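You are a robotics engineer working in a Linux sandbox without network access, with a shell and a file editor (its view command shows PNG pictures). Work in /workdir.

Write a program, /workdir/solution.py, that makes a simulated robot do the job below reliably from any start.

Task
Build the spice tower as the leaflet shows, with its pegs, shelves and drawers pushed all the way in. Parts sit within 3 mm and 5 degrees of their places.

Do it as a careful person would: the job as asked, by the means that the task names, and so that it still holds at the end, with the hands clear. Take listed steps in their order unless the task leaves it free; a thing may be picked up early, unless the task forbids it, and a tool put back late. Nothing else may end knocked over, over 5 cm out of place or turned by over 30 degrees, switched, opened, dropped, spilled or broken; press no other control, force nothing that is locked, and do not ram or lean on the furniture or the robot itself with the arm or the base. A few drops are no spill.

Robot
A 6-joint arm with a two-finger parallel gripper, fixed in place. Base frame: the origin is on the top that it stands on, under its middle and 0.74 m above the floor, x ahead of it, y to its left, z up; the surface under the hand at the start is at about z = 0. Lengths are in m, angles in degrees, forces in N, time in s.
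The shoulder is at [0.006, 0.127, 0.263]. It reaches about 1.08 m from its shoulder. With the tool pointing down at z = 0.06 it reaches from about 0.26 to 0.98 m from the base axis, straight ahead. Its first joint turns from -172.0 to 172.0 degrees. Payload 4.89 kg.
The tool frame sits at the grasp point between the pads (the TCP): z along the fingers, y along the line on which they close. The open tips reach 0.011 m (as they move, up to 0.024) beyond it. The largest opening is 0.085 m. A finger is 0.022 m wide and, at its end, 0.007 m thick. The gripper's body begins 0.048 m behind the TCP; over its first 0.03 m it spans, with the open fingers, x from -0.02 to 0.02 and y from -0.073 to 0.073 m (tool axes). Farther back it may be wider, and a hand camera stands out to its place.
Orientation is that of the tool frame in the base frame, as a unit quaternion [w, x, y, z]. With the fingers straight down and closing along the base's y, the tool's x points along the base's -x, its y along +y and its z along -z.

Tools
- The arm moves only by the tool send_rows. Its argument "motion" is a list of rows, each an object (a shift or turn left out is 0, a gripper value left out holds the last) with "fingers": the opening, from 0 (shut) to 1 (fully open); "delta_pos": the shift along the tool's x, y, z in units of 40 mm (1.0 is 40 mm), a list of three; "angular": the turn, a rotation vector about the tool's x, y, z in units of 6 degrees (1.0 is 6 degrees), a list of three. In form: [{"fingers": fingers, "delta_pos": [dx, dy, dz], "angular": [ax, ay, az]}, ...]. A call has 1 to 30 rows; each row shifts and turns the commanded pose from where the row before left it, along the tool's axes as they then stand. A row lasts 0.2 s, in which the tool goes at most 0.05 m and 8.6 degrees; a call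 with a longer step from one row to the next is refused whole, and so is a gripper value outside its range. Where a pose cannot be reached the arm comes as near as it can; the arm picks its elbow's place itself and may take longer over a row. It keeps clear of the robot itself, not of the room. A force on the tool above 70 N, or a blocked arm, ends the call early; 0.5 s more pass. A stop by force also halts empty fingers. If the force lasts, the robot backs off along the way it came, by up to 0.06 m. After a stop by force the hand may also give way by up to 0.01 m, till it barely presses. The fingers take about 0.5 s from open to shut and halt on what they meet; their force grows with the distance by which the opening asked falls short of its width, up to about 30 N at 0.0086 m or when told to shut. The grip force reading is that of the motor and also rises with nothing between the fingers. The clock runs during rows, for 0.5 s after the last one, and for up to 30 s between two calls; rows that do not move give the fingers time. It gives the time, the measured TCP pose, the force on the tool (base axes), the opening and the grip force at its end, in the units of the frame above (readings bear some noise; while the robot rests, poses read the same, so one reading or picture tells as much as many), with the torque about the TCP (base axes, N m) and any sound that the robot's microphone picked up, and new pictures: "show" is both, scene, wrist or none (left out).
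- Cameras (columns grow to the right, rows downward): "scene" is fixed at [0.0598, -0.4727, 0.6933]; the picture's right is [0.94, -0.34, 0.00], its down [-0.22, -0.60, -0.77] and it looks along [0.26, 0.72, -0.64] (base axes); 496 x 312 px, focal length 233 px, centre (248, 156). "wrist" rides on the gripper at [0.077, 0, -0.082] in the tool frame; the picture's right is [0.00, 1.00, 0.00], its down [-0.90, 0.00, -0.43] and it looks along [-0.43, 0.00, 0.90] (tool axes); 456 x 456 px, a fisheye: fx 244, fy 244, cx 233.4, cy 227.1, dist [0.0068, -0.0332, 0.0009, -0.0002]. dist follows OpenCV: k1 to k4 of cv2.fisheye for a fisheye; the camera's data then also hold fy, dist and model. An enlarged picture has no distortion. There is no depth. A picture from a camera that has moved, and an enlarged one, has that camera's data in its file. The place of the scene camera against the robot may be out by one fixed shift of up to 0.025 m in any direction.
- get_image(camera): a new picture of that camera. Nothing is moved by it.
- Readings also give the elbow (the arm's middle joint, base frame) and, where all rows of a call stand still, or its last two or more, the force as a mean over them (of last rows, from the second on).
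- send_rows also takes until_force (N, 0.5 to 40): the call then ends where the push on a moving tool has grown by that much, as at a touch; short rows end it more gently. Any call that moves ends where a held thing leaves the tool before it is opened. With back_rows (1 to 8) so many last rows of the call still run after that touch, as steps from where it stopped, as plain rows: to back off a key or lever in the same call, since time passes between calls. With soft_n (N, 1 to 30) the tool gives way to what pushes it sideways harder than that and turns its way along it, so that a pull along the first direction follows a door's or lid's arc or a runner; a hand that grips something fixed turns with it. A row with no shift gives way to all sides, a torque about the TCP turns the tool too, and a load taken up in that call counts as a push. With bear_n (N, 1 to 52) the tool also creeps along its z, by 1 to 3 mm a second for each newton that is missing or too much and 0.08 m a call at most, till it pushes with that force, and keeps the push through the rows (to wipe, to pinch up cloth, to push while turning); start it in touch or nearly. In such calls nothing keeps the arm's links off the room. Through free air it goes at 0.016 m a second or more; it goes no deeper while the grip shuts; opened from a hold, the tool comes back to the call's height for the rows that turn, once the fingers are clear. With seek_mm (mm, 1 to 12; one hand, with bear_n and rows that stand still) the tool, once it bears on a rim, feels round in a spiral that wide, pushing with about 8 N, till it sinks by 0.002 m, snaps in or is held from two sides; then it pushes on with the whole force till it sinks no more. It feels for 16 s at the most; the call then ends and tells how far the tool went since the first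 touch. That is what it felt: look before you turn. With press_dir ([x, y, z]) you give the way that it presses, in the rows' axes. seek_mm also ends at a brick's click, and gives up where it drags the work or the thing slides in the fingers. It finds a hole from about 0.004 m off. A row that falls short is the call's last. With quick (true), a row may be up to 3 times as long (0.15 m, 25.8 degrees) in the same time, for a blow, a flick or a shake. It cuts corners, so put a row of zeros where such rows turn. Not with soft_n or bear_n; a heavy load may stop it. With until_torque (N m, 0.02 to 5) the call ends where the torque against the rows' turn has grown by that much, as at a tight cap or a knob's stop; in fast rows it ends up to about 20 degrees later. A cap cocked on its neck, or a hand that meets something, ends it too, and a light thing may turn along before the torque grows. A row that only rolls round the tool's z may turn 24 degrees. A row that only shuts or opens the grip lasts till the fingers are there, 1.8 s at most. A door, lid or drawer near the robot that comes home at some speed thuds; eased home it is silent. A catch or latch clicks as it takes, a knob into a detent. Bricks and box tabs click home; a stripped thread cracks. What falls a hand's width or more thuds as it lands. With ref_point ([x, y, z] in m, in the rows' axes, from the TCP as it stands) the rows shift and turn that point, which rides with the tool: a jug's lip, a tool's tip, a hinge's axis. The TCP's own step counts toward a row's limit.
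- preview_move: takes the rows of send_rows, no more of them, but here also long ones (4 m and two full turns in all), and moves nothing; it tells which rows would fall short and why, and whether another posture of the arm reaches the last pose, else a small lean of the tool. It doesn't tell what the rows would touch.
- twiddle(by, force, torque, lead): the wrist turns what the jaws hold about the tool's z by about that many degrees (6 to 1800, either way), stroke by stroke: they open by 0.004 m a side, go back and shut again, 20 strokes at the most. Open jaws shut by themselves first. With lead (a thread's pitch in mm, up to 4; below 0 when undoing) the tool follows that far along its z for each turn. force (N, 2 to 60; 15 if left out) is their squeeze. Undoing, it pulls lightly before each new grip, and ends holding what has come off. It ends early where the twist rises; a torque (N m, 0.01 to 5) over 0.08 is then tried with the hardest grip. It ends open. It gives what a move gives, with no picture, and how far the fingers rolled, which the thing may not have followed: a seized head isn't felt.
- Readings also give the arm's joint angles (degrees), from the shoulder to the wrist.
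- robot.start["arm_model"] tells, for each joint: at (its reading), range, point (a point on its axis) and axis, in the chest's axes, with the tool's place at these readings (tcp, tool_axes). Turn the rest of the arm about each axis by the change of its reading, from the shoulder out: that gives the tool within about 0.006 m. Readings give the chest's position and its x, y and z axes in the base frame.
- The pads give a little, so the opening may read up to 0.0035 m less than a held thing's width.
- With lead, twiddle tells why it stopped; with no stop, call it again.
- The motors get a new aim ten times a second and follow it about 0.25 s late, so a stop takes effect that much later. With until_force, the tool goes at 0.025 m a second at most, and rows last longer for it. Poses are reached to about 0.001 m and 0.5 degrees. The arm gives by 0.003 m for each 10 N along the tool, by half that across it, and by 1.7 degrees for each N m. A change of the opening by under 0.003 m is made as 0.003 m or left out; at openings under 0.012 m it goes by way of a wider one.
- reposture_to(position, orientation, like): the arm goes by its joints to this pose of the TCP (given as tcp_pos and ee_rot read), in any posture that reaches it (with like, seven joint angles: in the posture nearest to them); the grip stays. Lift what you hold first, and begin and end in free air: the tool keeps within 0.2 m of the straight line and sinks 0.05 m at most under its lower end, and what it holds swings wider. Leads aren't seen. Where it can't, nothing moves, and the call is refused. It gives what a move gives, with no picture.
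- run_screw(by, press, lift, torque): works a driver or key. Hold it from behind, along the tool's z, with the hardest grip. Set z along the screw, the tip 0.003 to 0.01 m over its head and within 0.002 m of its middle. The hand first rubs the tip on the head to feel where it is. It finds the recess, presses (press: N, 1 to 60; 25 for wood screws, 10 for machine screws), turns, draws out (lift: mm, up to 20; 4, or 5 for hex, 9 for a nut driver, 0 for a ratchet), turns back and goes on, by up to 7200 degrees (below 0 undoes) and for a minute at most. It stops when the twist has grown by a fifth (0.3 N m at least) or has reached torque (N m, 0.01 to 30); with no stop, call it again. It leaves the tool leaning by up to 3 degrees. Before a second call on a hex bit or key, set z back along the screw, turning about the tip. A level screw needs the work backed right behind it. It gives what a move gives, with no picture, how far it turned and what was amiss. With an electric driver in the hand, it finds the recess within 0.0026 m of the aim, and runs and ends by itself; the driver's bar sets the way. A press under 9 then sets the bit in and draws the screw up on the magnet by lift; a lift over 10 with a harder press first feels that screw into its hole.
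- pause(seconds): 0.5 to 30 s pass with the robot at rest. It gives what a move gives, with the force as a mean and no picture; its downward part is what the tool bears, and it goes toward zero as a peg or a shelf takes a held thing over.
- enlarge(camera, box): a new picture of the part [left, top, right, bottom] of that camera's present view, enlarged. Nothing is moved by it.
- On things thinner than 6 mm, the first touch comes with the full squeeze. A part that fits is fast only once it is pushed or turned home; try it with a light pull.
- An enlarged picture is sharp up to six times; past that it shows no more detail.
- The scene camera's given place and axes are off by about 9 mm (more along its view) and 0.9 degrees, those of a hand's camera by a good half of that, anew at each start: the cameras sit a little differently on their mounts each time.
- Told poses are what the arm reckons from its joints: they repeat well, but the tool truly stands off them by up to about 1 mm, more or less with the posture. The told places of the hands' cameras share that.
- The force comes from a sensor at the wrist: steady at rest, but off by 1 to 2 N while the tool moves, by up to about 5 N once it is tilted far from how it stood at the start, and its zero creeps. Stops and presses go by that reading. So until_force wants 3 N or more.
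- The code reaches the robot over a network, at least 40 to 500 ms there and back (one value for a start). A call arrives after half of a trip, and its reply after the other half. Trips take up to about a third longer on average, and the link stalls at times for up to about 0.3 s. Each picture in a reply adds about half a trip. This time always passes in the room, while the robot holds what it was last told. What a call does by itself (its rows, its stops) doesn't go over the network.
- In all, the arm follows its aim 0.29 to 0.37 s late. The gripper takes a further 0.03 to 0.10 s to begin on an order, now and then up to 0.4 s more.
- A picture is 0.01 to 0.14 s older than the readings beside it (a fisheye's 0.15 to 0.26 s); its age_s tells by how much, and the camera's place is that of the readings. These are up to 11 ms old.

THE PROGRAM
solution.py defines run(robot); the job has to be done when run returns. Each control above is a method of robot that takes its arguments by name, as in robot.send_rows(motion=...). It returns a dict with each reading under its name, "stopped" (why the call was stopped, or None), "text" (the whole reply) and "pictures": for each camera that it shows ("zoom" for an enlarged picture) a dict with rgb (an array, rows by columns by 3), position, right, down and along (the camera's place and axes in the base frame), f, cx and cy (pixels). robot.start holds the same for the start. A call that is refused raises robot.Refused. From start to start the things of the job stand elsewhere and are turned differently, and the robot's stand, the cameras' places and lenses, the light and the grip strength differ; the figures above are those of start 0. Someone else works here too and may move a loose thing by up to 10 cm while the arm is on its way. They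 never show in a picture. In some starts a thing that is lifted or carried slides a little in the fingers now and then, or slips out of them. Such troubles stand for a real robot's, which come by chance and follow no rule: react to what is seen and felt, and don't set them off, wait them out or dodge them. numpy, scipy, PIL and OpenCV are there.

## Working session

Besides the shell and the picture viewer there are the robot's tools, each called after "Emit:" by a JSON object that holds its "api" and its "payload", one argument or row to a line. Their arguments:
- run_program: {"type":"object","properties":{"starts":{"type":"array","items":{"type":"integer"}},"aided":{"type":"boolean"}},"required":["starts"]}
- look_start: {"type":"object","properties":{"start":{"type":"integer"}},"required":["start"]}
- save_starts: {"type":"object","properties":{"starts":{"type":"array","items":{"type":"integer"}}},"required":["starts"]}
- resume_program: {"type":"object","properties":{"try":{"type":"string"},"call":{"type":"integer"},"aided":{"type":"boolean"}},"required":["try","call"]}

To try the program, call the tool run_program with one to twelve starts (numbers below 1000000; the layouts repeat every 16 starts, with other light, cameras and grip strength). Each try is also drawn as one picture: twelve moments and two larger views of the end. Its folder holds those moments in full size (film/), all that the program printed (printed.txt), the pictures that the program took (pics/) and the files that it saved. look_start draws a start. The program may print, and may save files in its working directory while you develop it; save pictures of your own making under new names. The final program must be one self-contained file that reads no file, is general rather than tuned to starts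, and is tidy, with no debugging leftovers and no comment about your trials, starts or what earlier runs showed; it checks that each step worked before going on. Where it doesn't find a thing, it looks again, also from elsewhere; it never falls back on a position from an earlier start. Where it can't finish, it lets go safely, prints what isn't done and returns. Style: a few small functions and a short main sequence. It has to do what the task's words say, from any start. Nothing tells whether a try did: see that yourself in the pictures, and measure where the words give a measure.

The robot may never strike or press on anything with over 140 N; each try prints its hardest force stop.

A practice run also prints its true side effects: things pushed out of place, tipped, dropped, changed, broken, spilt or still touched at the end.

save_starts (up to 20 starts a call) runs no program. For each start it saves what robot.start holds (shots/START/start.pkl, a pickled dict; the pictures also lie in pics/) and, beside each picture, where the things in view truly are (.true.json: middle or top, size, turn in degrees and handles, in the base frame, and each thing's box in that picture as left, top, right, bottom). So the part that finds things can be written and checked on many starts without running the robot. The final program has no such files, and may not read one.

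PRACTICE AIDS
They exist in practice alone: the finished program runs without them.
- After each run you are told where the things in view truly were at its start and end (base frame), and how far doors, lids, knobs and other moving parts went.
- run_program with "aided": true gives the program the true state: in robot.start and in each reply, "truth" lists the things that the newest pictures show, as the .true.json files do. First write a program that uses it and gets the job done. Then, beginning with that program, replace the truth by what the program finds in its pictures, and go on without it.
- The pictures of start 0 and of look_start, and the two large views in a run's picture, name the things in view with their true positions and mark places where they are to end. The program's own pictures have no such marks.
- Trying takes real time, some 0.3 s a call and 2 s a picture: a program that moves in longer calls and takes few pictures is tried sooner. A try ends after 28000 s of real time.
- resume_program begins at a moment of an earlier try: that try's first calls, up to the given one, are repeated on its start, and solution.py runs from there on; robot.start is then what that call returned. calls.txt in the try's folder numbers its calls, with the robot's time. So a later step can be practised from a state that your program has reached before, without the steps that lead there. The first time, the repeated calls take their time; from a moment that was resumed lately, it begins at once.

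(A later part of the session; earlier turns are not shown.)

```bash
cd /workdir && cat src/e_vision.py src/f_eyes.py
```

```text
# ---------------------------------------------------------------- seeing

BINS = 12    # edge directions that are told apart
RANDOM = np.random.default_rng(0)
TINTS = {    # middles and half widths of lightness, warmth and redness, all from the logs of the colours
    'white': ((5.35, 0.09, -0.03), (0.65, 0.11, 0.06)), 'pale': ((5.1, 0.37, -0.085), (0.7, 0.13, 0.06)),
    'brown': ((4.7, 0.53, 0.01), (0.8, 0.24, 0.075)), 'black': ((4.1, 0.22, 0.03), (0.75, 0.18, 0.12)),
    'blue': ((5.0, -0.2, -0.05), (0.9, 0.25, 0.09)), 'green': ((5.0, 0.1, -0.42), (0.9, 0.2, 0.23)),
    'yellow': ((5.1, 0.6, -0.4), (1.0, 0.24, 0.22))}
LIGHTS = [(0.62, -0.09), (1, -0.1), (1, -0.01), (1, 0.08)]    # gain and cast of the warmth: glaring, cool, plain, warm
MOUNT_SIGMAS = np.array([4, 4, 9, 0.5, 0.5, 0.5])       # how far the camera may sit off, in its own axes
SWIVEL_SIGMAS = np.array([0.4, 0.3, 0.4, 0.5, 0.5, 0.5])  # what is left of that about the TCP once the pads are seen
ARM_SIGMAS = np.array([0.7, 0.7, 0.7, 0.12, 0.12, 0.12])


def hues(tones):
    return tones @ np.float32([[1 / 3, 1, 1], [1 / 3, 0, -2], [1 / 3, -1, 1]])


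def tinted(tones, tint):
    """How well the tones go with the tint under each of the lights, from -1 to 1."""
    middle, widths = np.float32(TINTS[tint])
    seen, lit = hues(tones), [middle * (1, gain, 1) + (0.4 * (1 - gain), cast, 0.2 * cast) for gain, cast in LIGHTS]
    return np.array([3.5 - 3 * norm((seen - np.float32(hue)) / widths, axis=-1) for hue in lit]).clip(-1, 1)


def edge_strengths(tones):
    """For each direction of the normal, how sharp a straight edge runs through each pixel (0 to 1)."""
    gx, gy = (cv2.Sobel(tones, -1, *order, scale=1 / 8) for order in ((1, 0), (0, 1)))
    v, u = np.mgrid[-4:5, -4:5]
    maps = []
    for angle in np.arange(BINS) * np.pi / BINS:
        c, s = float(np.cos(angle)), float(np.sin(angle))
        line = np.exp(-2 * (u * c + v * s) ** 2 - (v * c - u * s) ** 2 / 10)
        slope = cv2.filter2D(gx * c + gy * s, -1, line / line.sum())
        slope = np.sqrt(cv2.transform(slope * slope, np.ones((1, 3))))
        maps.append((slope - cv2.GaussianBlur(slope, (0, 0), 3)).clip(0))
    maps = np.array(maps)
    maps = (maps - 0.6 * np.roll(maps, BINS // 2, 0) - 0.3 * maps.max(0)).clip(0)
    return maps / (maps + 0.012)


def votes(strengths, slack):
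    """How much more of an edge there is within the slack of each pixel than all around."""
    disc = cv2.getStructuringElement(cv2.MORPH_ELLIPSE, (2 * slack + 1,) * 2)
    spread = (cv2.blur(cv2.dilate(strength, disc), (slack | 1,) * 2) for strength in strengths)
    return np.array([image - cv2.blur(image, (8 * slack + 9,) * 2) for image in spread])


def direction_bins(ways):
    return np.round(np.arctan2(ways[..., 0], -ways[..., 1]) * BINS / np.pi).astype(int) % BINS


def sample(image, pixels):
    pixels = (pixels - 0.5).astype(np.float32)
    return cv2.remap(image, pixels[..., 0], pixels[..., 1], cv2.INTER_LINEAR, borderMode=cv2.BORDER_REPLICATE)


@dataclass
class Camera:
    lens: np.ndarray      # its pose in the tool frame
    sigmas: np.ndarray    # how far it may still be off in one picture


class Picture:
    """A picture of the wrist camera, with the pose and opening of the hand that took it."""

    def __init__(self, data, camera, tool, width):
        self.focal, self.centre, self.dist = data['f'], np.array([data['cx'], data['cy']]), data.get('dist')
        self.camera, self.tool, self.width = camera, tool, width
        self.hand = [(hand_shape(round(width), False), tool)]
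        self.tones = cv2.GaussianBlur(np.log(data['rgb'].astype(np.float32) + 30), (0, 0), 0.7)
        self.cache = {}

    @property
    def pose(self):
        return self.tool @ self.camera.lens

    @property
    def eye(self):
        return self.pose[:3, 3]

    def votes(self, slack):
        if slack not in self.cache:
            self.cache[slack] = votes(self.votes(0), slack) if slack else edge_strengths(self.tones)
        return self.cache[slack]

    def colours(self, points):
        return sample(self.tones, self.pixels(points)[None])[0]

    def pixels(self, points):
        local = apply(inv(self.pose), points)
        if self.dist is None:
            return self.centre + self.focal * local[..., :2] / local[..., 2:].clip(1)
        angle = np.arctan2(norm(local[..., :2], axis=-1, keepdims=True), local[..., 2:]).clip(max=1.5)
        return self.centre + self.focal * unit(local[..., :2]) * angle * np.polyval([*self.dist[::-1], 1], angle ** 2)

    def shows(self, points, others=()):
        """Which points are in the frame and not behind the hand or the other (shape, pose) pairs."""
        pixels = self.pixels(points)
        seen = ((pixels > 4) & (pixels < np.subtract(self.tones.shape[1::-1], 4))).all(1)
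        if self.dist is not None:
            seen &= norm(pixels - self.centre, axis=1) < self.focal
        for shape, pose in (*self.hand, *others):
            seen[seen] = ~shape.hides(apply(inv(pose), points[seen]), apply(inv(pose), self.eye), 0.5)
        return seen

    def shows_of(self, shape, pose, points, others=()):
        """Which of these points of a shape, given in its own axes, can be seen."""
        seen = self.shows(apply(pose, points), others)
        seen[seen] = ~shape.hides(points[seen], apply(inv(pose), self.eye), -0.1)
        return seen


class Outline:
    """The edges of a shape that a picture should show, and how they move with its pose."""

    def __init__(self, shape, pose, picture, others):
        seen = picture.shows_of(shape, pose, shape.points, others)
        points = shape.points[seen]
        self.picture, self.pixels = picture, picture.pixels(apply(pose, points))
        self.rates = np.stack([(picture.pixels(apply(pose @ step(change), points)) - self.pixels) * 100
                               for change in np.eye(6) / 100], axis=-1)
        ways = np.einsum('nij,nj->ni', self.rates[..., :3], shape.ways[seen])
        self.scale = picture.focal / norm(apply(pose, shape.middle) - picture.eye)
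        self.weights = (norm(ways, axis=1) / self.scale).clip(max=1)
        self.normals, self.bins = unit(ways)[:, ::-1] * [-1, 1], direction_bins(ways)
        self.across = np.einsum('ni,nij->nj', self.normals, self.rates)
        self.crosswise = self.weights * ((self.bins - np.bincount(self.bins, self.weights, BINS).argmax() + 1) % BINS > 2)
        self.shares = self.weights / (self.weights.sum() + 3) + self.crosswise / (self.crosswise.sum() + 3)

    def votes(self, changes, slack, some=slice(None)):
        """The picture's votes for some of the edge points after each of the pose changes."""
        maps = self.picture.votes(slack)
        pixels = np.float32(self.pixels[some, :, None]) + np.float32(self.rates[some]) @ np.float32(changes).T
        u, v = (pixels[:, k].astype(np.int32).clip(0, maps.shape[2 - k] - 1) for k in (0, 1))
        return maps.take((np.int32(self.bins[some, None]) * maps.shape[1] + v) * maps.shape[2] + u)

    def offsets(self, reach):
        """How far from each edge point the picture has an edge, and how trusty that is."""
        steps = np.arange(-reach - 2, reach + 3)
        line = self.pixels[:, None] + steps[:, None] * self.normals[:, None]
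        along = self.normals[:, None, ::-1] * [1, -1]
        profile = np.mean([sample(self.picture.tones, line + side * along) for side in (-2, 0, 2)], axis=0)
        slope = norm(profile[:, 2:] - profile[:, :-2], axis=-1) / 2
        before, here, after = slope[:, :-2], slope[:, 1:-1], slope[:, 2:]
        merit = (here >= np.maximum(before, after)) * here / (here + 0.08) * np.exp(-(steps[2:-2] / reach) ** 2)
        best = np.arange(len(merit)), merit.argmax(1)
        fine = (before - after)[best] / (2 * (before - 2 * here + after)[best].clip(max=-1e-6))
        sharp = (merit[best] > 0) * here[best] ** 2 / (here[best] ** 2 + 0.04 ** 2)
        return steps[2:-2][best[1]] + fine.clip(-0.5, 0.5), sharp * self.weights / (1 + self.scale) ** 2


def doubt_about(frame, *sigmas):
    """The covariance of a pose that is unsure by the six sigmas along and about a frame's axes."""
    ways = np.kron(np.eye(2), frame[:3, :3])
    ways[:3, 3:] = np.radians(np.cross(frame[:3, 3], frame[:3, :3].T).T)
    return ways @ np.diag(np.square(sigmas)) @ ways.T


@dataclass
class Match:
    pose: np.ndarray
    doubt: np.ndarray    # the covariance of a change of the pose, in its own axes
    support: float = 0   # how well the pictures bear out its edges, the crosswise ones too; about 0 to 0.6
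    seen: float = 0      # the share of all its edges that was in view


def best_guess(outlines, doubt):
    """The likeliest change of pose, by trying many at random around the best ones so far."""
    pool, spread, weight = np.zeros((1, 6)), doubt, inv(doubt)
    some = slice(None, None, 1 + sum(len(outline.pixels) for outline in outlines) // 300)
    for _ in range(4):
        changes = np.vstack([pool, pool[RANDOM.integers(len(pool), size=1500)]
                             + RANDOM.multivariate_normal(np.zeros(6), spread, 1500, method='eigh')])
        merits = 0
        for outline in outlines:
            scatter = np.sqrt(np.einsum('ni,ij,nj->n', outline.across, spread, outline.across).mean())
            merits += outline.shares[some] @ outline.votes(changes, 2 ** int(np.log2(scatter / 2.5).clip(0, 3)), some)
        merits /= sum(outline.shares[some].sum() for outline in outlines)
        pool = changes[np.argsort(0.004 * ((changes @ weight) * changes).sum(1) - merits)[:40]]
        spread = spread * 0.2
    return pool[0]


def fit(shape, guess, doubt, pictures, others=()):
    """Fits the shape's edges to the pictures, starting from a guess with that covariance."""
    change, known = np.zeros(6), inv(doubt)
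    for reach in (0, 4, 3, 2):
        outlines = [Outline(shape, guess @ step(change), picture, others) for picture in pictures]
        outlines = [outline for outline in outlines if len(outline.pixels) >= 12]
        if not outlines:
            return Match(guess, doubt)
        if not reach:
            change = best_guess(outlines, doubt)
            continue
        (offsets, trust), move = np.hstack([outline.offsets(reach) for outline in outlines]), np.zeros(6)
        across = np.vstack([outline.across for outline in outlines])
        for _ in range(4):
            weights = trust / (1 + (3 * (offsets - across @ move) / reach) ** 2)
            known = inv(doubt) + across.T * weights @ across
            move = np.linalg.solve(known, across.T @ (weights * offsets) - inv(doubt) @ change)
        change = change + move
    found = np.hstack([outline.votes([move], 1 + (outline.scale > 2.5))[:, 0] for outline in outlines])
    weights = np.hstack([(outline.weights, outline.crosswise) for outline in outlines])
    return Match(guess @ step(change), inv(known), (weights @ found / (weights.sum(1) + 3)).min(),
                 len(found) / len(shape.points) / len(pictures))


def fit_plainest(shape, guess, doubts, pictures, others=()):
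    """Fits with each of the ever wider covariances; a wider one has to fit clearly better to win."""
    matches = [fit(shape, guess, doubt, pictures, others) for doubt in doubts]
    return matches[np.argmax([match.support - 0.03 * np.sqrt(rank) for rank, match in enumerate(matches)])]


def paint_support(kind, pose, pictures, others=()):
    """How well the colours go with the thing at this pose, from -1 to 1."""
    means = []
    for tint, points in kind.paint.items():
        seen = np.hstack([picture.shows_of(kind.shape, pose, points, others) for picture in pictures])
        tones = np.vstack([picture.colours(apply(pose, points)) for picture in pictures])
        means.append(tinted(tones, tint) @ seen / (seen.sum() + 0.5))
    return np.min(means, axis=0).max()


def overhead(pictures, corner, cells, cell, height, tints, others):
    """Edge votes, and the fit of each tint, on a level grid, as means over the pictures that show a cell."""
    v, u = np.mgrid[:cells, :cells]
    points = np.dstack([corner[0] + u * cell, corner[1] + v * cell, np.full(u.shape, height)])
    total, count, coarse = 0, 0, points[2::5, 2::5]
    for picture in pictures:
        shown = cv2.resize(np.float32(picture.shows(coarse.reshape(-1, 3), others).reshape(coarse.shape[:2])), u.shape)
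        blur = 0.4 * cell * picture.focal / norm(points[cells // 2, cells // 2] - picture.eye)
        tones = sample(cv2.GaussianBlur(picture.tones, (0, 0), blur), picture.pixels(points))
        total += shown * np.vstack([votes(edge_strengths(tones), 1), *[tinted(tones, tint) for tint in tints]])
        count += shown
    return np.split(np.int16(200 * total / count.clip(1)), BINS + len(LIGHTS) * np.arange(len(tints)))


def off_the_table(pictures, corner, cells, cell):
    """Which cells of a level grid are neither pale nor white, nor amid such ground."""
    v, u = np.mgrid[-80:cells * cell + 80:5, -80:cells * cell + 80:5]
    points = np.c_[corner[0] + u.ravel(), corner[1] + v.ravel(), np.zeros(u.size)]
    light = np.any([picture.shows(points) & (tinted(sample(picture.tones, picture.pixels(points).reshape(*u.shape, 2)), tint).max(0) > 0).ravel()
                    for picture in pictures for tint in ('pale', 'white')], axis=0)
    table = cv2.morphologyEx(cv2.medianBlur(np.uint8(light.reshape(u.shape)), 5), cv2.MORPH_CLOSE,
                             cv2.getStructuringElement(cv2.MORPH_ELLIPSE, (31, 31)))
    return cv2.resize(table[16:-16, 16:-16], (cells, cells)) == 0


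def scan(kind, lie, pictures, centre, reach, others):
    """The poses near the centre at which a thing, lying so, best explains what is seen from above, the best first."""
    shape, up = kind.shape, lie[2, :3]
    cell = min(shape.radius / 20, 2.5 if shape.radius < 150 else 6)
    cells, rim, corner = int(2 * reach / cell), int(1.15 * shape.radius / cell) + 2, np.array(centre[:2]) - reach

    def uppermost(points):
        return ~shape.hides(points + 0.5 * up, 1e5 * up, 0.1)

    edges = np.flatnonzero((abs(shape.ways @ up) < 0.3) & uppermost(shape.points))
    edges = edges[::1 + len(edges) // 120]
    groups = [apply(lie, shape.points[edges])] + [apply(lie, points[uppermost(points)]) for points in kind.paint.values()]
    top = groups[0][:, 2].max()

    @lru_cache(maxsize=None)
    def maps(level):
        return overhead(pictures, corner - rim * cell, cells + 2 * rim, cell, top - 3 * cell * level, kind.paint, others)

    def mean(group, yaw, layers):
        total = 0
        offsets = apply(turn(z=yaw), groups[group]) / cell * (1, 1, -1 / 3) + (rim, rim, top / cell / 3)
        for (u, v, level), layer in zip(offsets.round().astype(int).tolist(), layers):
            total += maps(level)[group][layer, v:v + cells, u:u + cells]
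        return total / np.float32(200 * len(groups[group]))

    scores = np.zeros((72, cells, cells), np.float32)
    for k in range(72):
        paints = [mean(group, 5 * k, itertools.repeat(slice(None))) for group in range(1, len(groups))]
< truncated lines 279-294 >
...d in the way of a look."""
    return [(thing.kind.shape, thing.pose) for thing in things if thing.name not in BOARDS]


def doubt_at_rest(shape, pose, *sigmas):
    """The covariance of a pose that is unsure along and about the base frame's axes through the shape's middle."""
    return doubt_about(inv(pose) @ shift(*apply(pose, shape.middle)), *sigmas)


def recognise(kind, pictures, centre, reach, things):
    """Ratings and poses, the best first, of what looks like this kind and is none of the known things."""
    shape, small = kind.shape, kind.shape.radius < 150
    others = scenery(things)
    tall = [other for other in others if other[0].radius > 150]
    rivals = others if small else [(thing.kind.shape, thing.pose) for thing in things]

    def rated(guess, odds, sigmas):
        match = fit(shape, guess, doubt_at_rest(shape, guess, *sigmas), pictures, others)
        return match.support + 0.25 * min(paint_support(kind, match.pose, pictures, others), 0.3) + odds, match.pose, odds

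    def intrudes(pose):
        solids = others + [(GROUND, thing.pose) for thing in things if thing.name in BOARDS]
        return shape.foot(pose) < -4 or any(
            min(solid.distance(apply(inv(place) @ pose, shape.points)).min(),
                shape.distance(apply(inv(pose) @ place, solid.points)).min()) < -4.5 for solid, place in solids)

    def best(matches):
        return sorted((match for match in matches if not (small and intrudes(match[1]))), key=lambda match: -match[0])

    level = []
    for rank, lie in enumerate(kind.lies):
        fresh = (pose for pose in scan(kind, lying(shape, lie, np.mean(kind.floors)), pictures, centre, reach, tall)
                 if not any(encloses(*rival, apply(pose, shape.middle)) for rival in rivals))
        level += [rated(guess, -0.005 * rank, (3, 3, 5, 0.5, 0.5, 3) if small else (6, 6, 1, 0.2, 0.2, 3))
                  for guess in itertools.islice(fresh, 2 + 5 // (1 + rank))]
    matches = sorted(level, key=lambda match: -match[0])
    for _, pose, odds in matches[:4] + level[:2] if small else []:
        floor = min(kind.floors, key=lambda height: abs(height - shape.foot(pose)))
        matches += [rated(shape.set_on(pose, floor - 0.4), odds + 0.02, (1, 1, 0.3, 0.5, 0.5, 1)),
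                    rated(pose, odds - 0.03, (4, 4, 4, 6, 6, 4)), rated(pose, odds - 0.04, (4, 4, 4, 15, 15, 6))]
    for rating, pose, odds in best(matches)[:3] if small else []:
        matches += [rated(pose, min(odds, -0.04), (4, 4, 6, 5, 5, 3))] if rating < 0.45 else []
    return [match[:2] for match in best(matches)]


def encloses(shape, pose, point):
    local = apply(inv(pose), point)
    return ((local > shape.low - 2) & (local < shape.high + 2)).all()


def calibrate_on_pads(camera, pictures):
    """Finds where the camera sits from the finger pads in its pictures."""
    for picture, share in zip(map(copy, pictures), (1, 0.4, 0.2)):
        picture.hand = []
        match = fit(pad_shape(picture.width), picture.tool, doubt_about(camera.lens, *share * MOUNT_SIGMAS), [picture])
        camera.lens = inv(match.pose) @ picture.tool @ camera.lens


def calibrate_on_base(camera, pictures, base):
    """Finds how the camera is turned from pictures of the base. Gives the base's pose and the worst misfit."""
    start, base_sigmas = camera.lens, np.array([6, 6, 1, 0.1, 0.1, 3])
    for share in (1, 0.5, 0.25):
        views, flat = [], levelled(base)
        for picture in pictures:
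            doubt = doubt_about(inv(flat) @ picture.tool, *ARM_SIGMAS + share * SWIVEL_SIGMAS) + np.diag((share * base_sigmas) ** 2)
            match = fit(BASE.shape, flat, doubt, [picture])
            weight = np.linalg.cholesky(inv(match.doubt + doubt_about(inv(flat) @ picture.tool, *0.6 * ARM_SIGMAS))).T
            views.append((picture.tool, inv(picture.tool @ camera.lens) @ match.pose, weight))

        def misfits(x):
            return np.concatenate([weight @ between(tool @ step(x[:6]) @ start @ seen, flat @ step(x[6:]))
                                   for tool, seen, weight in views] + [x / np.r_[SWIVEL_SIGMAS, base_sigmas]])

        result = least_squares(misfits, np.zeros(12), loss='soft_l1')
        camera.lens, base = step(result.x[:6]) @ start, flat @ step(result.x[6:])
    camera.sigmas = ARM_SIGMAS
    return base, abs(result.fun).max()


# ---------------------------------------------------------------- looking

ALL_ROUND = range(0, 360, 20)
SURE, STILL_THERE = 0.32, 0.2    # the rating of a thing that is found, and the support for one where it was thought to be


class Eyes:
    """Takes the wrist camera to things, finds them and measures them."""

    def __init__(self, arm):
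        data = arm.reply['pictures']['wrist']
        told = shift(*np.multiply(data['position'], 1000))
        told[:3, :3] = Rotation.from_matrix(np.c_[data['right'], data['down'], data['along']]).as_matrix()
        self.arm, self.camera = arm, Camera(inv(arm.pose) @ told, SWIVEL_SIGMAS)
        self.first = Picture(data, self.camera, arm.pose, arm.width)

    def picture(self, points=None):
        """The whole view, or the part of it that has these points, enlarged."""
        arm, size = self.arm, len(self.first.tones)
        if points is None:
            data = arm.robot.get_image(camera='wrist')['pictures']['wrist']
        else:
            pixels = self.first.pixels(apply(self.first.tool @ inv(arm.pose), points)).clip(0, size)
            distance = norm(apply(inv(arm.pose @ LENS), points), axis=1).mean()
            half = min(max(np.ptp(pixels, axis=0).max() / 2 + 10, 50 * self.first.focal / distance), 160)
            middle = ((pixels.min(0) + pixels.max(0)) / 2).clip(half, size - half)
            data = arm.robot.enlarge(camera='wrist', box=[int(v) for v in np.r_[middle - half, middle + half]])['pictures']['zoom']
        return Picture(data, self.camera, arm.pose, arm.width)

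    def in_the_way(self, *but):
        held = [(self.arm.load.kind.shape, self.arm.pose @ self.arm.hold)] if self.arm.load not in (None, *but) else []
        return scenery(self.arm.known(*but)) + held

    def go_to_see(self, target, distance, slants, yaws, earlier):
        """Takes the camera to the nearest free place with a new view of the target. False if there is none."""
        arm, now = self.arm, joints_for(self.arm.aim)
        options = []
        for (rank, slant), yaw in itertools.product(enumerate(slants), yaws):
            lens = shift(*target) @ turn(z=yaw) @ turn(y=-slant) @ DOWN @ shift(z=-distance) @ turn(y=-12)
            joints = joints_for(lens @ inv(LENS))
            fresh = all(unit(lens[:3, 3] - target) @ unit(picture.eye - target) < 0.86 for picture in earlier)
            if joints is not None and fresh:
                options.append((abs(joints - (joints if now is None else now)).max() + 70 * rank, lens))
        for _, lens in sorted(options, key=lambda option: option[0]):
            hidden = any(shape.hides(apply(inv(pose), [target]), apply(inv(pose), lens[:3, 3]), 3)[0]
                         for shape, pose in scenery(arm.known()) if not encloses(shape, pose, target))
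            tool = lens @ inv(LENS)
            if not hidden and arm.clearance(tool, laden=True) > 15 and (way := arm.way_to(tool)):
                arm.travel(tool, way)
                return True
        return False

    def views(self, target, radius, distance, count=2, slants=(25, 12, 40, 55), yaws=ALL_ROUND):
        """Pictures of all within the radius of the target, from different sides."""
        pictures = []
        while len(pictures) < count and any(self.go_to_see(target, distance + more, slants, yaws, pictures) for more in (0, 80, 160)):
            across = np.array([self.arm.pose[:3, 1], np.cross(self.arm.pose[:3, 1], unit(target - apply(self.arm.pose, LENS[:3, 3])))])
            pictures.append(self.picture(target + radius * np.vstack([across, -across])))
        return pictures

    def wide_views(self, spot):
        return self.views(spot * [1, 1, 0], 215, 380, slants=(12, 25, 40))

    def leads(self, thing, spot, pictures):
        """The three likeliest places for the thing in wide views of the spot."""
        places = []
        for _, pose in recognise(thing.kind, pictures, spot, 200, self.arm.known()) if pictures else []:
            middle = apply(pose, thing.kind.shape.middle)
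            if all(norm(middle - place) > 25 for place in places):
                places.append(middle)
        return places[:3]

    def spot(self, thing, place):
        """Looks for a lost thing from close by. True if it lies about this place."""
        radius = thing.kind.shape.radius
        yaws = heading(thing.pose) + 90 + np.arange(-60, 61, 20) if thing.kind is LEAFLET else ALL_ROUND
        pictures = self.views(place, radius + 45, radius + 170, yaws=yaws)
        matches = recognise(thing.kind, pictures, place, 45, self.arm.known()) if pictures else []
        if matches and matches[0][0] > SURE:
            shape, pose = thing.kind.shape, matches[0][1]
            floor = min(thing.kind.floors[:2], key=lambda height: abs(height - shape.foot(pose)))
            thing.pose, thing.lost = shape.set_on(pose, max(shape.foot(pose), floor - 0.5)), False
        return not thing.lost

    def find(self, thing):
        """Measures the thing where it was last; if it is gone, searches around there and then all over the work."""
        last = thing.middle.clip(max=(np.inf, np.inf, thing.kind.shape.radius / 2))
        thing.lost = True
        if self.spot(thing, last):
            return
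        for spot in [last] + [other.middle for other in self.arm.things if other.kind in (BASE, *BOARDS.values())]:
            if any(self.spot(thing, place) for place in self.leads(thing, spot, self.wide_views(spot))):
                return
        raise Setback(f'the {thing.name} is nowhere to be seen')

    def find_front(self, base):
        """Turns the base's frame so that the label is at its front."""
        faces, reds = [base.pose, base.pose @ turn(z=180)], []
        for face in faces:
            yaws = heading(face) + 90 + np.array([0, -25, 25])
            pictures = self.views(apply(face, [0, -57, 13]), 70, 230, 1, (55, 42, 30), yaws)
            middle, ends = ([hues(picture.colours(apply(face, box(xs, (-58,), (8, 13, 18)))))[:, 2].mean() for picture in pictures]
                            for xs in (tuple(range(-22, 23, 4)), (-50, -42, -34, 34, 42, 50)))
            reds.append(middle[0] - ends[0] if pictures else -0.06)
        if abs(reds[0] - reds[1]) < 0.03:
            raise Setback('the label of the base cannot be made out')
        base.pose = levelled(faces[np.argmin(reds)])

    def confirm(self, thing):
        """Checks from where the hand stands that the thing has not been moved, and measures it anew."""
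        shape = thing.kind.shape
        picture = self.picture(apply(thing.pose, shape.corners))
        doubt = doubt_at_rest(shape, thing.pose, 1.5, 1.5, 0.7, 0.7, 0.7, 1.5)
        match = fit(shape, thing.pose, doubt, [picture], self.in_the_way(thing))
        if match.support < STILL_THERE:
            thing.lost = True
            raise Setback(f'the {thing.name} is not where it was')
        thing.pose = match.pose

    def measure_hold(self):
        """Measures how the load sits in the fingers; it may have slid down or swivelled. False if it cannot be made out."""
        arm, shape = self.arm, self.arm.load.kind.shape
        picture = self.picture(apply(arm.pose @ arm.hold, shape.corners))
        pads = inv(arm.hold) @ shift(z=fingertips(arm.width) - 8)
        down = np.r_[pads[:3, :3] @ (arm.pose[2, :3] * (1, 0, 1)), 0, 0, 0]
        loose = min(shape.radius / 60, 1)    # small things have no leverage to turn in the fingers
        doubts = [doubt_about(pads, play, 0.5, play, *loose ** 2 * np.array([cocked, swivel, cocked]) + 0.1) + np.outer(down, down) * slide ** 2
                  for play, slide, swivel, cocked in ((0.6, 0, 1.5, 0.8), (0.6, 8, 1, 0.8), (1, 0, 3, 3), (1, 0, 7, 1), (4, 6, 9, 2))]
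        match = fit_plainest(shape, arm.pose @ arm.hold, doubts, [picture], self.in_the_way(arm.load))
        if match.support > STILL_THERE:
            arm.hold = inv(arm.pose) @ match.pose
        return match.support > STILL_THERE

    def measure_tower(self, tower, picture=None):
        """Measures where the tower stands, as seen from where the hand is now. False if it cannot be made out."""
        shape, guess = assembly(tower.done).shape, levelled(tower.base.pose)
        picture = picture or self.picture(apply(guess, shape.corners))
        others = self.in_the_way(tower.base, *list(tower.parts)[:tower.done])
        doubts = [np.diag(np.square([spread, spread, 0.3, 0.1, 0.1, spread / 2]))
                  + doubt_about(inv(guess) @ picture.tool, *ARM_SIGMAS) for spread in (1, 5)]
        match = fit_plainest(shape, guess, doubts, [picture], others)
        if match.support > STILL_THERE + 0.05:
            tower.stand_at(match.pose)
        return match.support > STILL_THERE + 0.05

    def find_tower(self, tower):
        """Finds the tower as a whole; it may have been pushed about."""
        was, members = tower.base.pose, (tower.base, *tower.parts)
        whole = Thing('tower', assembly(tower.done), was)
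        for member in members:
            member.lost = True
        self.find(whole)
        for member in members:
            member.lost = False
        tower.stand_at(min((levelled(whole.pose @ turn(z=yaw)) for yaw in BOTH), key=lambda pose: norm(between(was, pose)[3:])))

    def inspect(self, tower, thing):
        """Measures how a part sits in the tower."""
        kind, way = thing.kind, unit(np.array(thing.kind.entry, float))
        if way[1]:
            yaws = heading(tower.base.pose) + 90 + np.arange(-40, 41, 20)
            pictures = self.views(apply(thing.pose, kind.shape.middle * (0, 0, 1) - 50 * way), 110, 270, 2, (55, 45, 65, 35), yaws)
        else:
            pictures = self.views(thing.middle, 110, 270)
        if not pictures:
            raise Setback(f'there is no view of the {thing.name}')
        stands = []
        for picture in pictures:
            if not self.measure_tower(tower, picture):
                tower.base.lost = True
                raise Setback('the tower is not where it was')
            stands.append(tower.base.pose)
        for picture, stand in zip(pictures, stands):
            picture.tool = tower.base.pose @ inv(stand) @ picture.tool
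        doubts = [np.diag(np.square([*0.7 + spread * abs(way), 1, 1, 1])) for spread in (2, 8)]
        match = fit_plainest(kind.shape, thing.pose, doubts, pictures, self.in_the_way(thing))
        if match.support < STILL_THERE:
            del tower.parts[thing]
            thing.lost = True
            raise Setback(f'the {thing.name} is not in its place')
        thing.pose = match.pose
        tower.add(thing)
```

```bash
cd /workdir && cat src/g_plan.py src/h_handling.py
```

```text
# ---------------------------------------------------------------- choosing grips and places

STEEPEST = -0.35    # things are taken up and laid down with the tool pointing down by at least this much


def room(arm, thing, stations):
    """The least clearance over tool poses and openings; it gives up at the first that has none."""
    gap = np.inf
    for pose, width in stations:
        gap = min(gap, arm.clearance(pose, width, ignore=thing))
        if gap <= 0:
            break
    return gap


def room_to_take(arm, thing, pose, grip):
    """The clearance for taking the thing up, or laying it down, at this pose."""
    tool = pose @ grip.pose
    if tool[2, 2] > STEEPEST:
        return -np.inf
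    return room(arm, thing, [(tool, grip.width), (shift(z=25) @ tool, grip.width)]
                + [(tool @ shift(z=-back), grip.opening) for back in (0, 30, 60)])


def short_of(kind, seat, left):
    """The pose of a part that has so far left to go to its seat."""
    return seat @ shift(*-left * unit(np.array(kind.entry, float)))


def room_to_fit(arm, thing, seat, grip):
    """The clearance for putting the thing into its seat, and how much is then left to push."""
    kind, length, seat = thing.kind, norm(thing.kind.entry), shift(z=thing.kind.lift) @ seat
    for left in np.linspace(0.65, 1, 4) * kind.pushed if kind.pushed else [0]:
        tool = short_of(kind, seat, left) @ grip.pose
        gap = room(arm, thing, [(tool @ shift(z=-back), grip.opening) for back in (0, 30, 60)]
                   + [(short_of(kind, seat, far) @ grip.pose, grip.width) for far in (left, length, length + 40)])
        if gap > 0:
            break
    return gap, left


def choose_push(arm, thing, seat):
    """A way to push the part into its seat for which the hand has room, if there is one."""
    for push in thing.kind.pushes:
        if room(arm, thing, [(short_of(thing.kind, seat, far) @ push.pose, push.width) for far in (4, 70)]) > 0:
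            return push


def obstacles(arm, thing, height):
    """The shapes and poses of what a thing at this height can run into; above a board, only its rack counts."""
    return [(RACKS[other.name] if other.name in BOARDS and height > 4 else other.kind.shape, other.pose) for other in arm.known(thing)]


def free_space(arm, thing, pose):
    """How far the thing, at this pose, is from all others."""
    own = thing.kind.shape
    return min(min(shape.distance(apply(inv(place) @ pose, own.points)).min(),
                   norm(outside(apply(inv(pose) @ place, shape.points), own.low, own.high), axis=1).min())
               for shape, place in obstacles(arm, thing, own.foot(pose)))


def fitting_grips(arm, thing, seat):
    return [grip for grip in thing.kind.grips if grip.final and room_to_fit(arm, thing, seat, grip)[0] > 0]


def taking_grips(arm, thing, pose, candidates):
    return (grip for grip in candidates if room_to_take(arm, thing, pose, grip) > 0)


def choose_part(arm, loose, seat):
    """Which of these like parts to take for the seat, the grips that fit there, and one that takes it as it lies."""
    fitting = fitting_grips(arm, loose[0], seat)
    for thing in loose:
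        for grip in taking_grips(arm, thing, thing.pose, fitting):
            return thing, fitting, grip
    return loose[0], fitting, None


def spare_spots(arm, thing):
    """Roomy spots on the boards and on the table between the things of the job, near to the thing if possible."""
    boards = [other.pose for other in arm.things if other.name in BOARDS]
    corners = np.vstack([apply(other.pose, other.kind.shape.corners) for other in arm.known() if other.kind is not STAND])
    rim = ConvexHull(corners[corners[:, 2] < 10, :2]).equations
    spots = np.vstack([apply(board, box(tuple(range(-400, 401, 25)), tuple(range(-300, 301, 25)), (0,))) for board in boards])
    spots = spots[(spots[:, :2] @ rim[:, :2].T + rim[:, 2]).max(1) < -45]
    spots[:, 2] = 8 * np.any([(abs(apply(inv(board), spots)[:, :2]) < 92).all(1) for board in boards], axis=0)
    merits = -norm(spots - thing.middle, axis=1) / 25
    for height in (0, 8):
        level = spots[:, 2] == height
        gaps = [shape.distance(apply(inv(place), spots[level] + (0, 0, 5))) for shape, place in obstacles(arm, thing, height)]
        merits[level] += np.min(gaps, axis=0).clip(max=thing.kind.shape.radius + 45)
    for _ in range(8):
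        spot = spots[merits.argmax()]
        merits[norm(spots - spot, axis=1) < 70] = -np.inf
        yield spot


def spare_poses(arm, thing):
    """Poses in which the thing could be laid, at the spare spots or about where it is; the roomiest first."""
    shape = thing.kind.shape
    spots = [*spare_spots(arm, thing), (*thing.middle[:2], shape.foot(thing.pose))]
    poses = (shift(*spot) @ turn(z=yaw) @ lying(shape, lie, 0) for lie in thing.kind.lies[:4] for spot in spots for yaw in range(0, 360, 30))
    spaces = [(min(free_space(arm, thing, pose), 50) // 10, pose) for pose in poses]
    return [pose for space, pose in sorted(spaces, key=lambda entry: -entry[0]) if space > 0]


def lettings_go(arm, thing, poses, candidates):
    """Grips, each with a pose in which it can let the thing go so that it settles in one of these poses."""
    shape, pivot = thing.kind.shape, shift(*thing.kind.shape.middle)
    for (lift, tilt), grip in itertools.product(thing.kind.drops, candidates):
        swing = pivot @ turn(*tilt * grip.pose[:3, 1]) @ inv(pivot)
        for pose in poses:
            if (pose @ swing @ grip.pose)[2, 2] < STEEPEST:
                tilted = shape.set_on(pose @ swing, shape.foot(pose) + lift)
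                if hand_shape(round(grip.width)).foot(tilted @ grip.pose) > shape.foot(pose) + 1 \
                        and room_to_take(arm, thing, tilted, grip) > 0.7:
                    yield grip, tilted


def takers(arm, thing):
    """All grips that take the thing as it lies, the most upright first."""
    return sorted(taking_grips(arm, thing, thing.pose, thing.kind.grips), key=lambda grip: round((thing.pose @ grip.pose)[2, 2], 1))


def regrip_plan(arm, thing, candidates, fitting):
    """One of the grips and a pose to let the part go in, on the shortest way to a fitting grip; None if there is none."""
    poses, useful = spare_poses(arm, thing), fitting
    for _ in range(3 if candidates else 0):
        goals = [pose for pose in poses if any(taking_grips(arm, thing, shift(z=-0.7) @ pose, useful))]
        for plan in lettings_go(arm, thing, goals, candidates):
            return plan
        useful = [grip for grip in thing.kind.grips if any(lettings_go(arm, thing, goals, [grip]))]


def staged(arm, things):
    """A stand-in for the arm that has to keep clear of these things."""
    stage = copy(arm)
    stage.things = things
    return stage


def rehearse(arm, site):
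    """Whether the arm has room to fit every part, with the tower at this site."""
    stage = staged(arm, [replace(thing, pose=site if thing.kind is BASE else thing.pose) for thing in arm.things])
    left = list(stage.things)
    for name, kind, place in PLAN:
        thing, fitting, grip = choose_part(stage, [thing for thing in left if thing.name == name], site @ place)
        if not fitting or (kind is SIDE and not grip) or (kind.pushed and not choose_push(stage, thing, site @ place)):
            return False
        left.remove(thing)
        thing.pose = site @ place
    return True


def workable(arm, site, slack):
    """Whether the tower can be built at this site, even if it stands a little off."""
    return all(rehearse(arm, site @ step(np.multiply(slack, (x, y, 0, 0, 0, z))))
               for x, y, z in ((0, 0, 0), (2, 2, 1), (-2, 2, -1), (2, -2, -1), (-2, -2, 1)))


def choose_site(arm, base):
    """A grip for the base and a site between the boards at which the tower can be built."""
    first, second = (thing.pose[:3, 3] for thing in arm.things if thing.name in BOARDS)
    gap = shift(*(first + second)[:2] / 2) @ turn(z=np.degrees(np.arctan2(*(second - first)[1::-1])))
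    for yaw, x, y in sorted(itertools.product(range(-180, 180, 20), (0, -30, 30), (-20, 20, -60, 60)),
                            key=lambda site: abs(site[0]) + abs(site[1]) + abs(site[2]) / 2):
        site = gap @ shift(x, y) @ turn(z=yaw - 90)
        if free_space(arm, base, site) > 15 and workable(arm, site, 5):
            for grip in taking_grips(arm, base, site, taking_grips(arm, base, base.pose, BASE.grips)):
                return grip, site
    raise Setback('there is no site at which the arm can build the tower')


def hinders(arm, leaflet, pose):
    """Whether the leaflet, at this pose, is in the way of the arm's shoulder while the hand is over the boards."""
    stage = staged(arm, [replace(thing, pose=pose) if thing is leaflet else thing for thing in arm.things])
    spots = [apply(thing.pose, spot) for thing in arm.things if thing.name in BOARDS for spot in box(70, 100, (400,))]
    tools = [shift(*spot) @ turn(z=np.degrees(np.arctan2(spot[1], spot[0]))) @ DOWN for spot in spots]
    return any(stage.clearance(tool) < 0 for tool in tools if arm.clearance(tool, ignore=leaflet) > 0)


# ---------------------------------------------------------------- handling

def let_go(arm, opening):
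    if arm.load:
        arm.release()
    arm.fingers(opening)
    arm.slide(arm.aim @ shift(z=-60), 70)


def take(arm, eyes, thing, grip):
    """Closes the fingers on the thing and lifts it clear."""
    arm.fingers(grip.opening)
    arm.travel(thing.pose @ grip.pose @ shift(z=-60))
    eyes.confirm(thing)
    arm.slide(thing.pose @ grip.pose @ shift(z=-40))
    try:
        if ease(arm, [thing.pose @ grip.pose], speed=25) > 2:
            raise Setback(f'the fingers met something on their way to the {thing.name}')
        eyes.confirm(thing)
        arm.fingers(0)
        if abs(arm.width - grip.width) > 3.5:
            raise Setback(f'the fingers missed the {thing.name}')
    except Setback:
        let_go(arm, grip.opening)
        thing.lost = True
        raise
    arm.load, arm.grip, arm.hold = thing, grip, inv(grip.pose)
    if not arm.slide(shift(z=25) @ arm.aim, 50) or not eyes.measure_hold():
        raise Setback(f'the {thing.name} did not come up as it should')


def lay_down(arm, eyes, pose):
    """Sets the held thing down at the pose, feeling for the surface."""
    arm.travel(shift(z=25) @ pose @ inv(arm.hold))
    eyes.measure_hold()
    arm.slide(shift(z=12) @ pose @ inv(arm.hold), 50)
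    ease(arm, [shift(z=height) @ pose @ inv(arm.hold) for height in (2, 0.5, -1)], 2.5)
    let_go(arm, arm.grip.opening)


def ease(arm, poses, limit=4, speed=15):
    """Goes through the poses, feeling at each, till a force over the limit resists. Gives the way that is left."""
    calm, way = arm.force, unit(poses[-1][:3, 3] - arm.aim[:3, 3])
    for pose in poses:
        if not arm.slide(pose, speed, rest=4, until_force=max(6, limit + 2)) or (calm - arm.force) @ way > limit:
            break
    return (poses[-1] - arm.pose)[:3, 3] @ way


def approach(arm, eyes, tower, pose):
    """Takes the tool to a pose against the tower, and measures the tower from there or else from elsewhere."""
    arm.travel(tower.base.pose @ pose)
    if not eyes.measure_tower(tower):
        eyes.find_tower(tower)
        arm.travel(tower.base.pose @ pose)


def insert(arm, eyes, tower, place):
    """Lines the held part up with its seat by sight, and eases it in as far as the fingers have room."""
    thing, kind, length = arm.load, arm.load.kind, norm(arm.load.kind.entry)
    closing = arm.grip.pose[:3, 1]
    unsure = unit(np.cross(kind.entry, closing)) if kind.entry[2] else np.array([0, 0, 1])

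    def tool(far, aside=(0, 0, 0)):
        return tower.base.pose @ short_of(kind, place, far) @ shift(*aside) @ shift(z=kind.lift) @ inv(arm.hold)

    def measure_hold():
        if not eyes.measure_hold():
            raise Setback(f'the {thing.name} does not sit right in the fingers')

    approach(arm, eyes, tower, inv(tower.base.pose) @ tool(length + 40))
    measure_hold()
    try:
        for aside in ((0, 0, 0), 1.3 * unsure, -1.3 * unsure, closing, -closing):
            arm.slide(tool(length + 9, aside), 40, rest=4)
            measure_hold()
            eyes.measure_tower(tower)
            gap, left = room_to_fit(arm, thing, tower.base.pose @ place, replace(arm.grip, pose=inv(arm.hold)))
            if gap < -1:
                raise Setback(f'the hand has no room to put the {thing.name} in')
            arm.slide(tool(length + 3, aside), 30, rest=4)
            stations = [length - 1, length - 4, *np.linspace(length - 8, left, int(length - left) // 12 + 2)]
            if ease(arm, [tool(far, aside) for far in stations], 8 if kind.entry[2] else 1.2) < 2.5:
                let_go(arm, arm.grip.opening)
                return tower.add(thing)
        raise Setback(f'the {thing.name} does not go in')
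    except Setback:
        arm.slide(tool(length + 40), 30)
        raise


def shortfall(tower, thing, place):
    """How far the part still has to go into its place."""
    return -between(place, tower.parts[thing])[:3] @ unit(np.array(thing.kind.entry, float))


def push_home(arm, eyes, tower, thing, place):
    """Pushes a peg, a shelf or a drawer in with the fingertips."""
    push, short = choose_push(arm, thing, tower.base.pose @ place), max(shortfall(tower, thing, place), 0)
    if not push:
        raise Setback(f'the hand has no room to push the {thing.name}')

    def tool(far):
        return short_of(thing.kind, tower.base.pose @ place, far) @ push.pose

    arm.fingers(push.opening)
    approach(arm, eyes, tower, inv(tower.base.pose) @ tool(70))
    arm.slide(tool(short + 16), 50, rest=4)
    left = ease(arm, [tool(far) for far in [*np.linspace(short, 0, int(short) // 10 + 2), -1.5, -3]], 1.5)
    thing.pose = short_of(thing.kind, tower.base.pose @ place, max(left - 3, 0))
    tower.add(thing)
    arm.slide(tool(left + 4), 8, rest=0)
    arm.slide(tool(70), 70)
```

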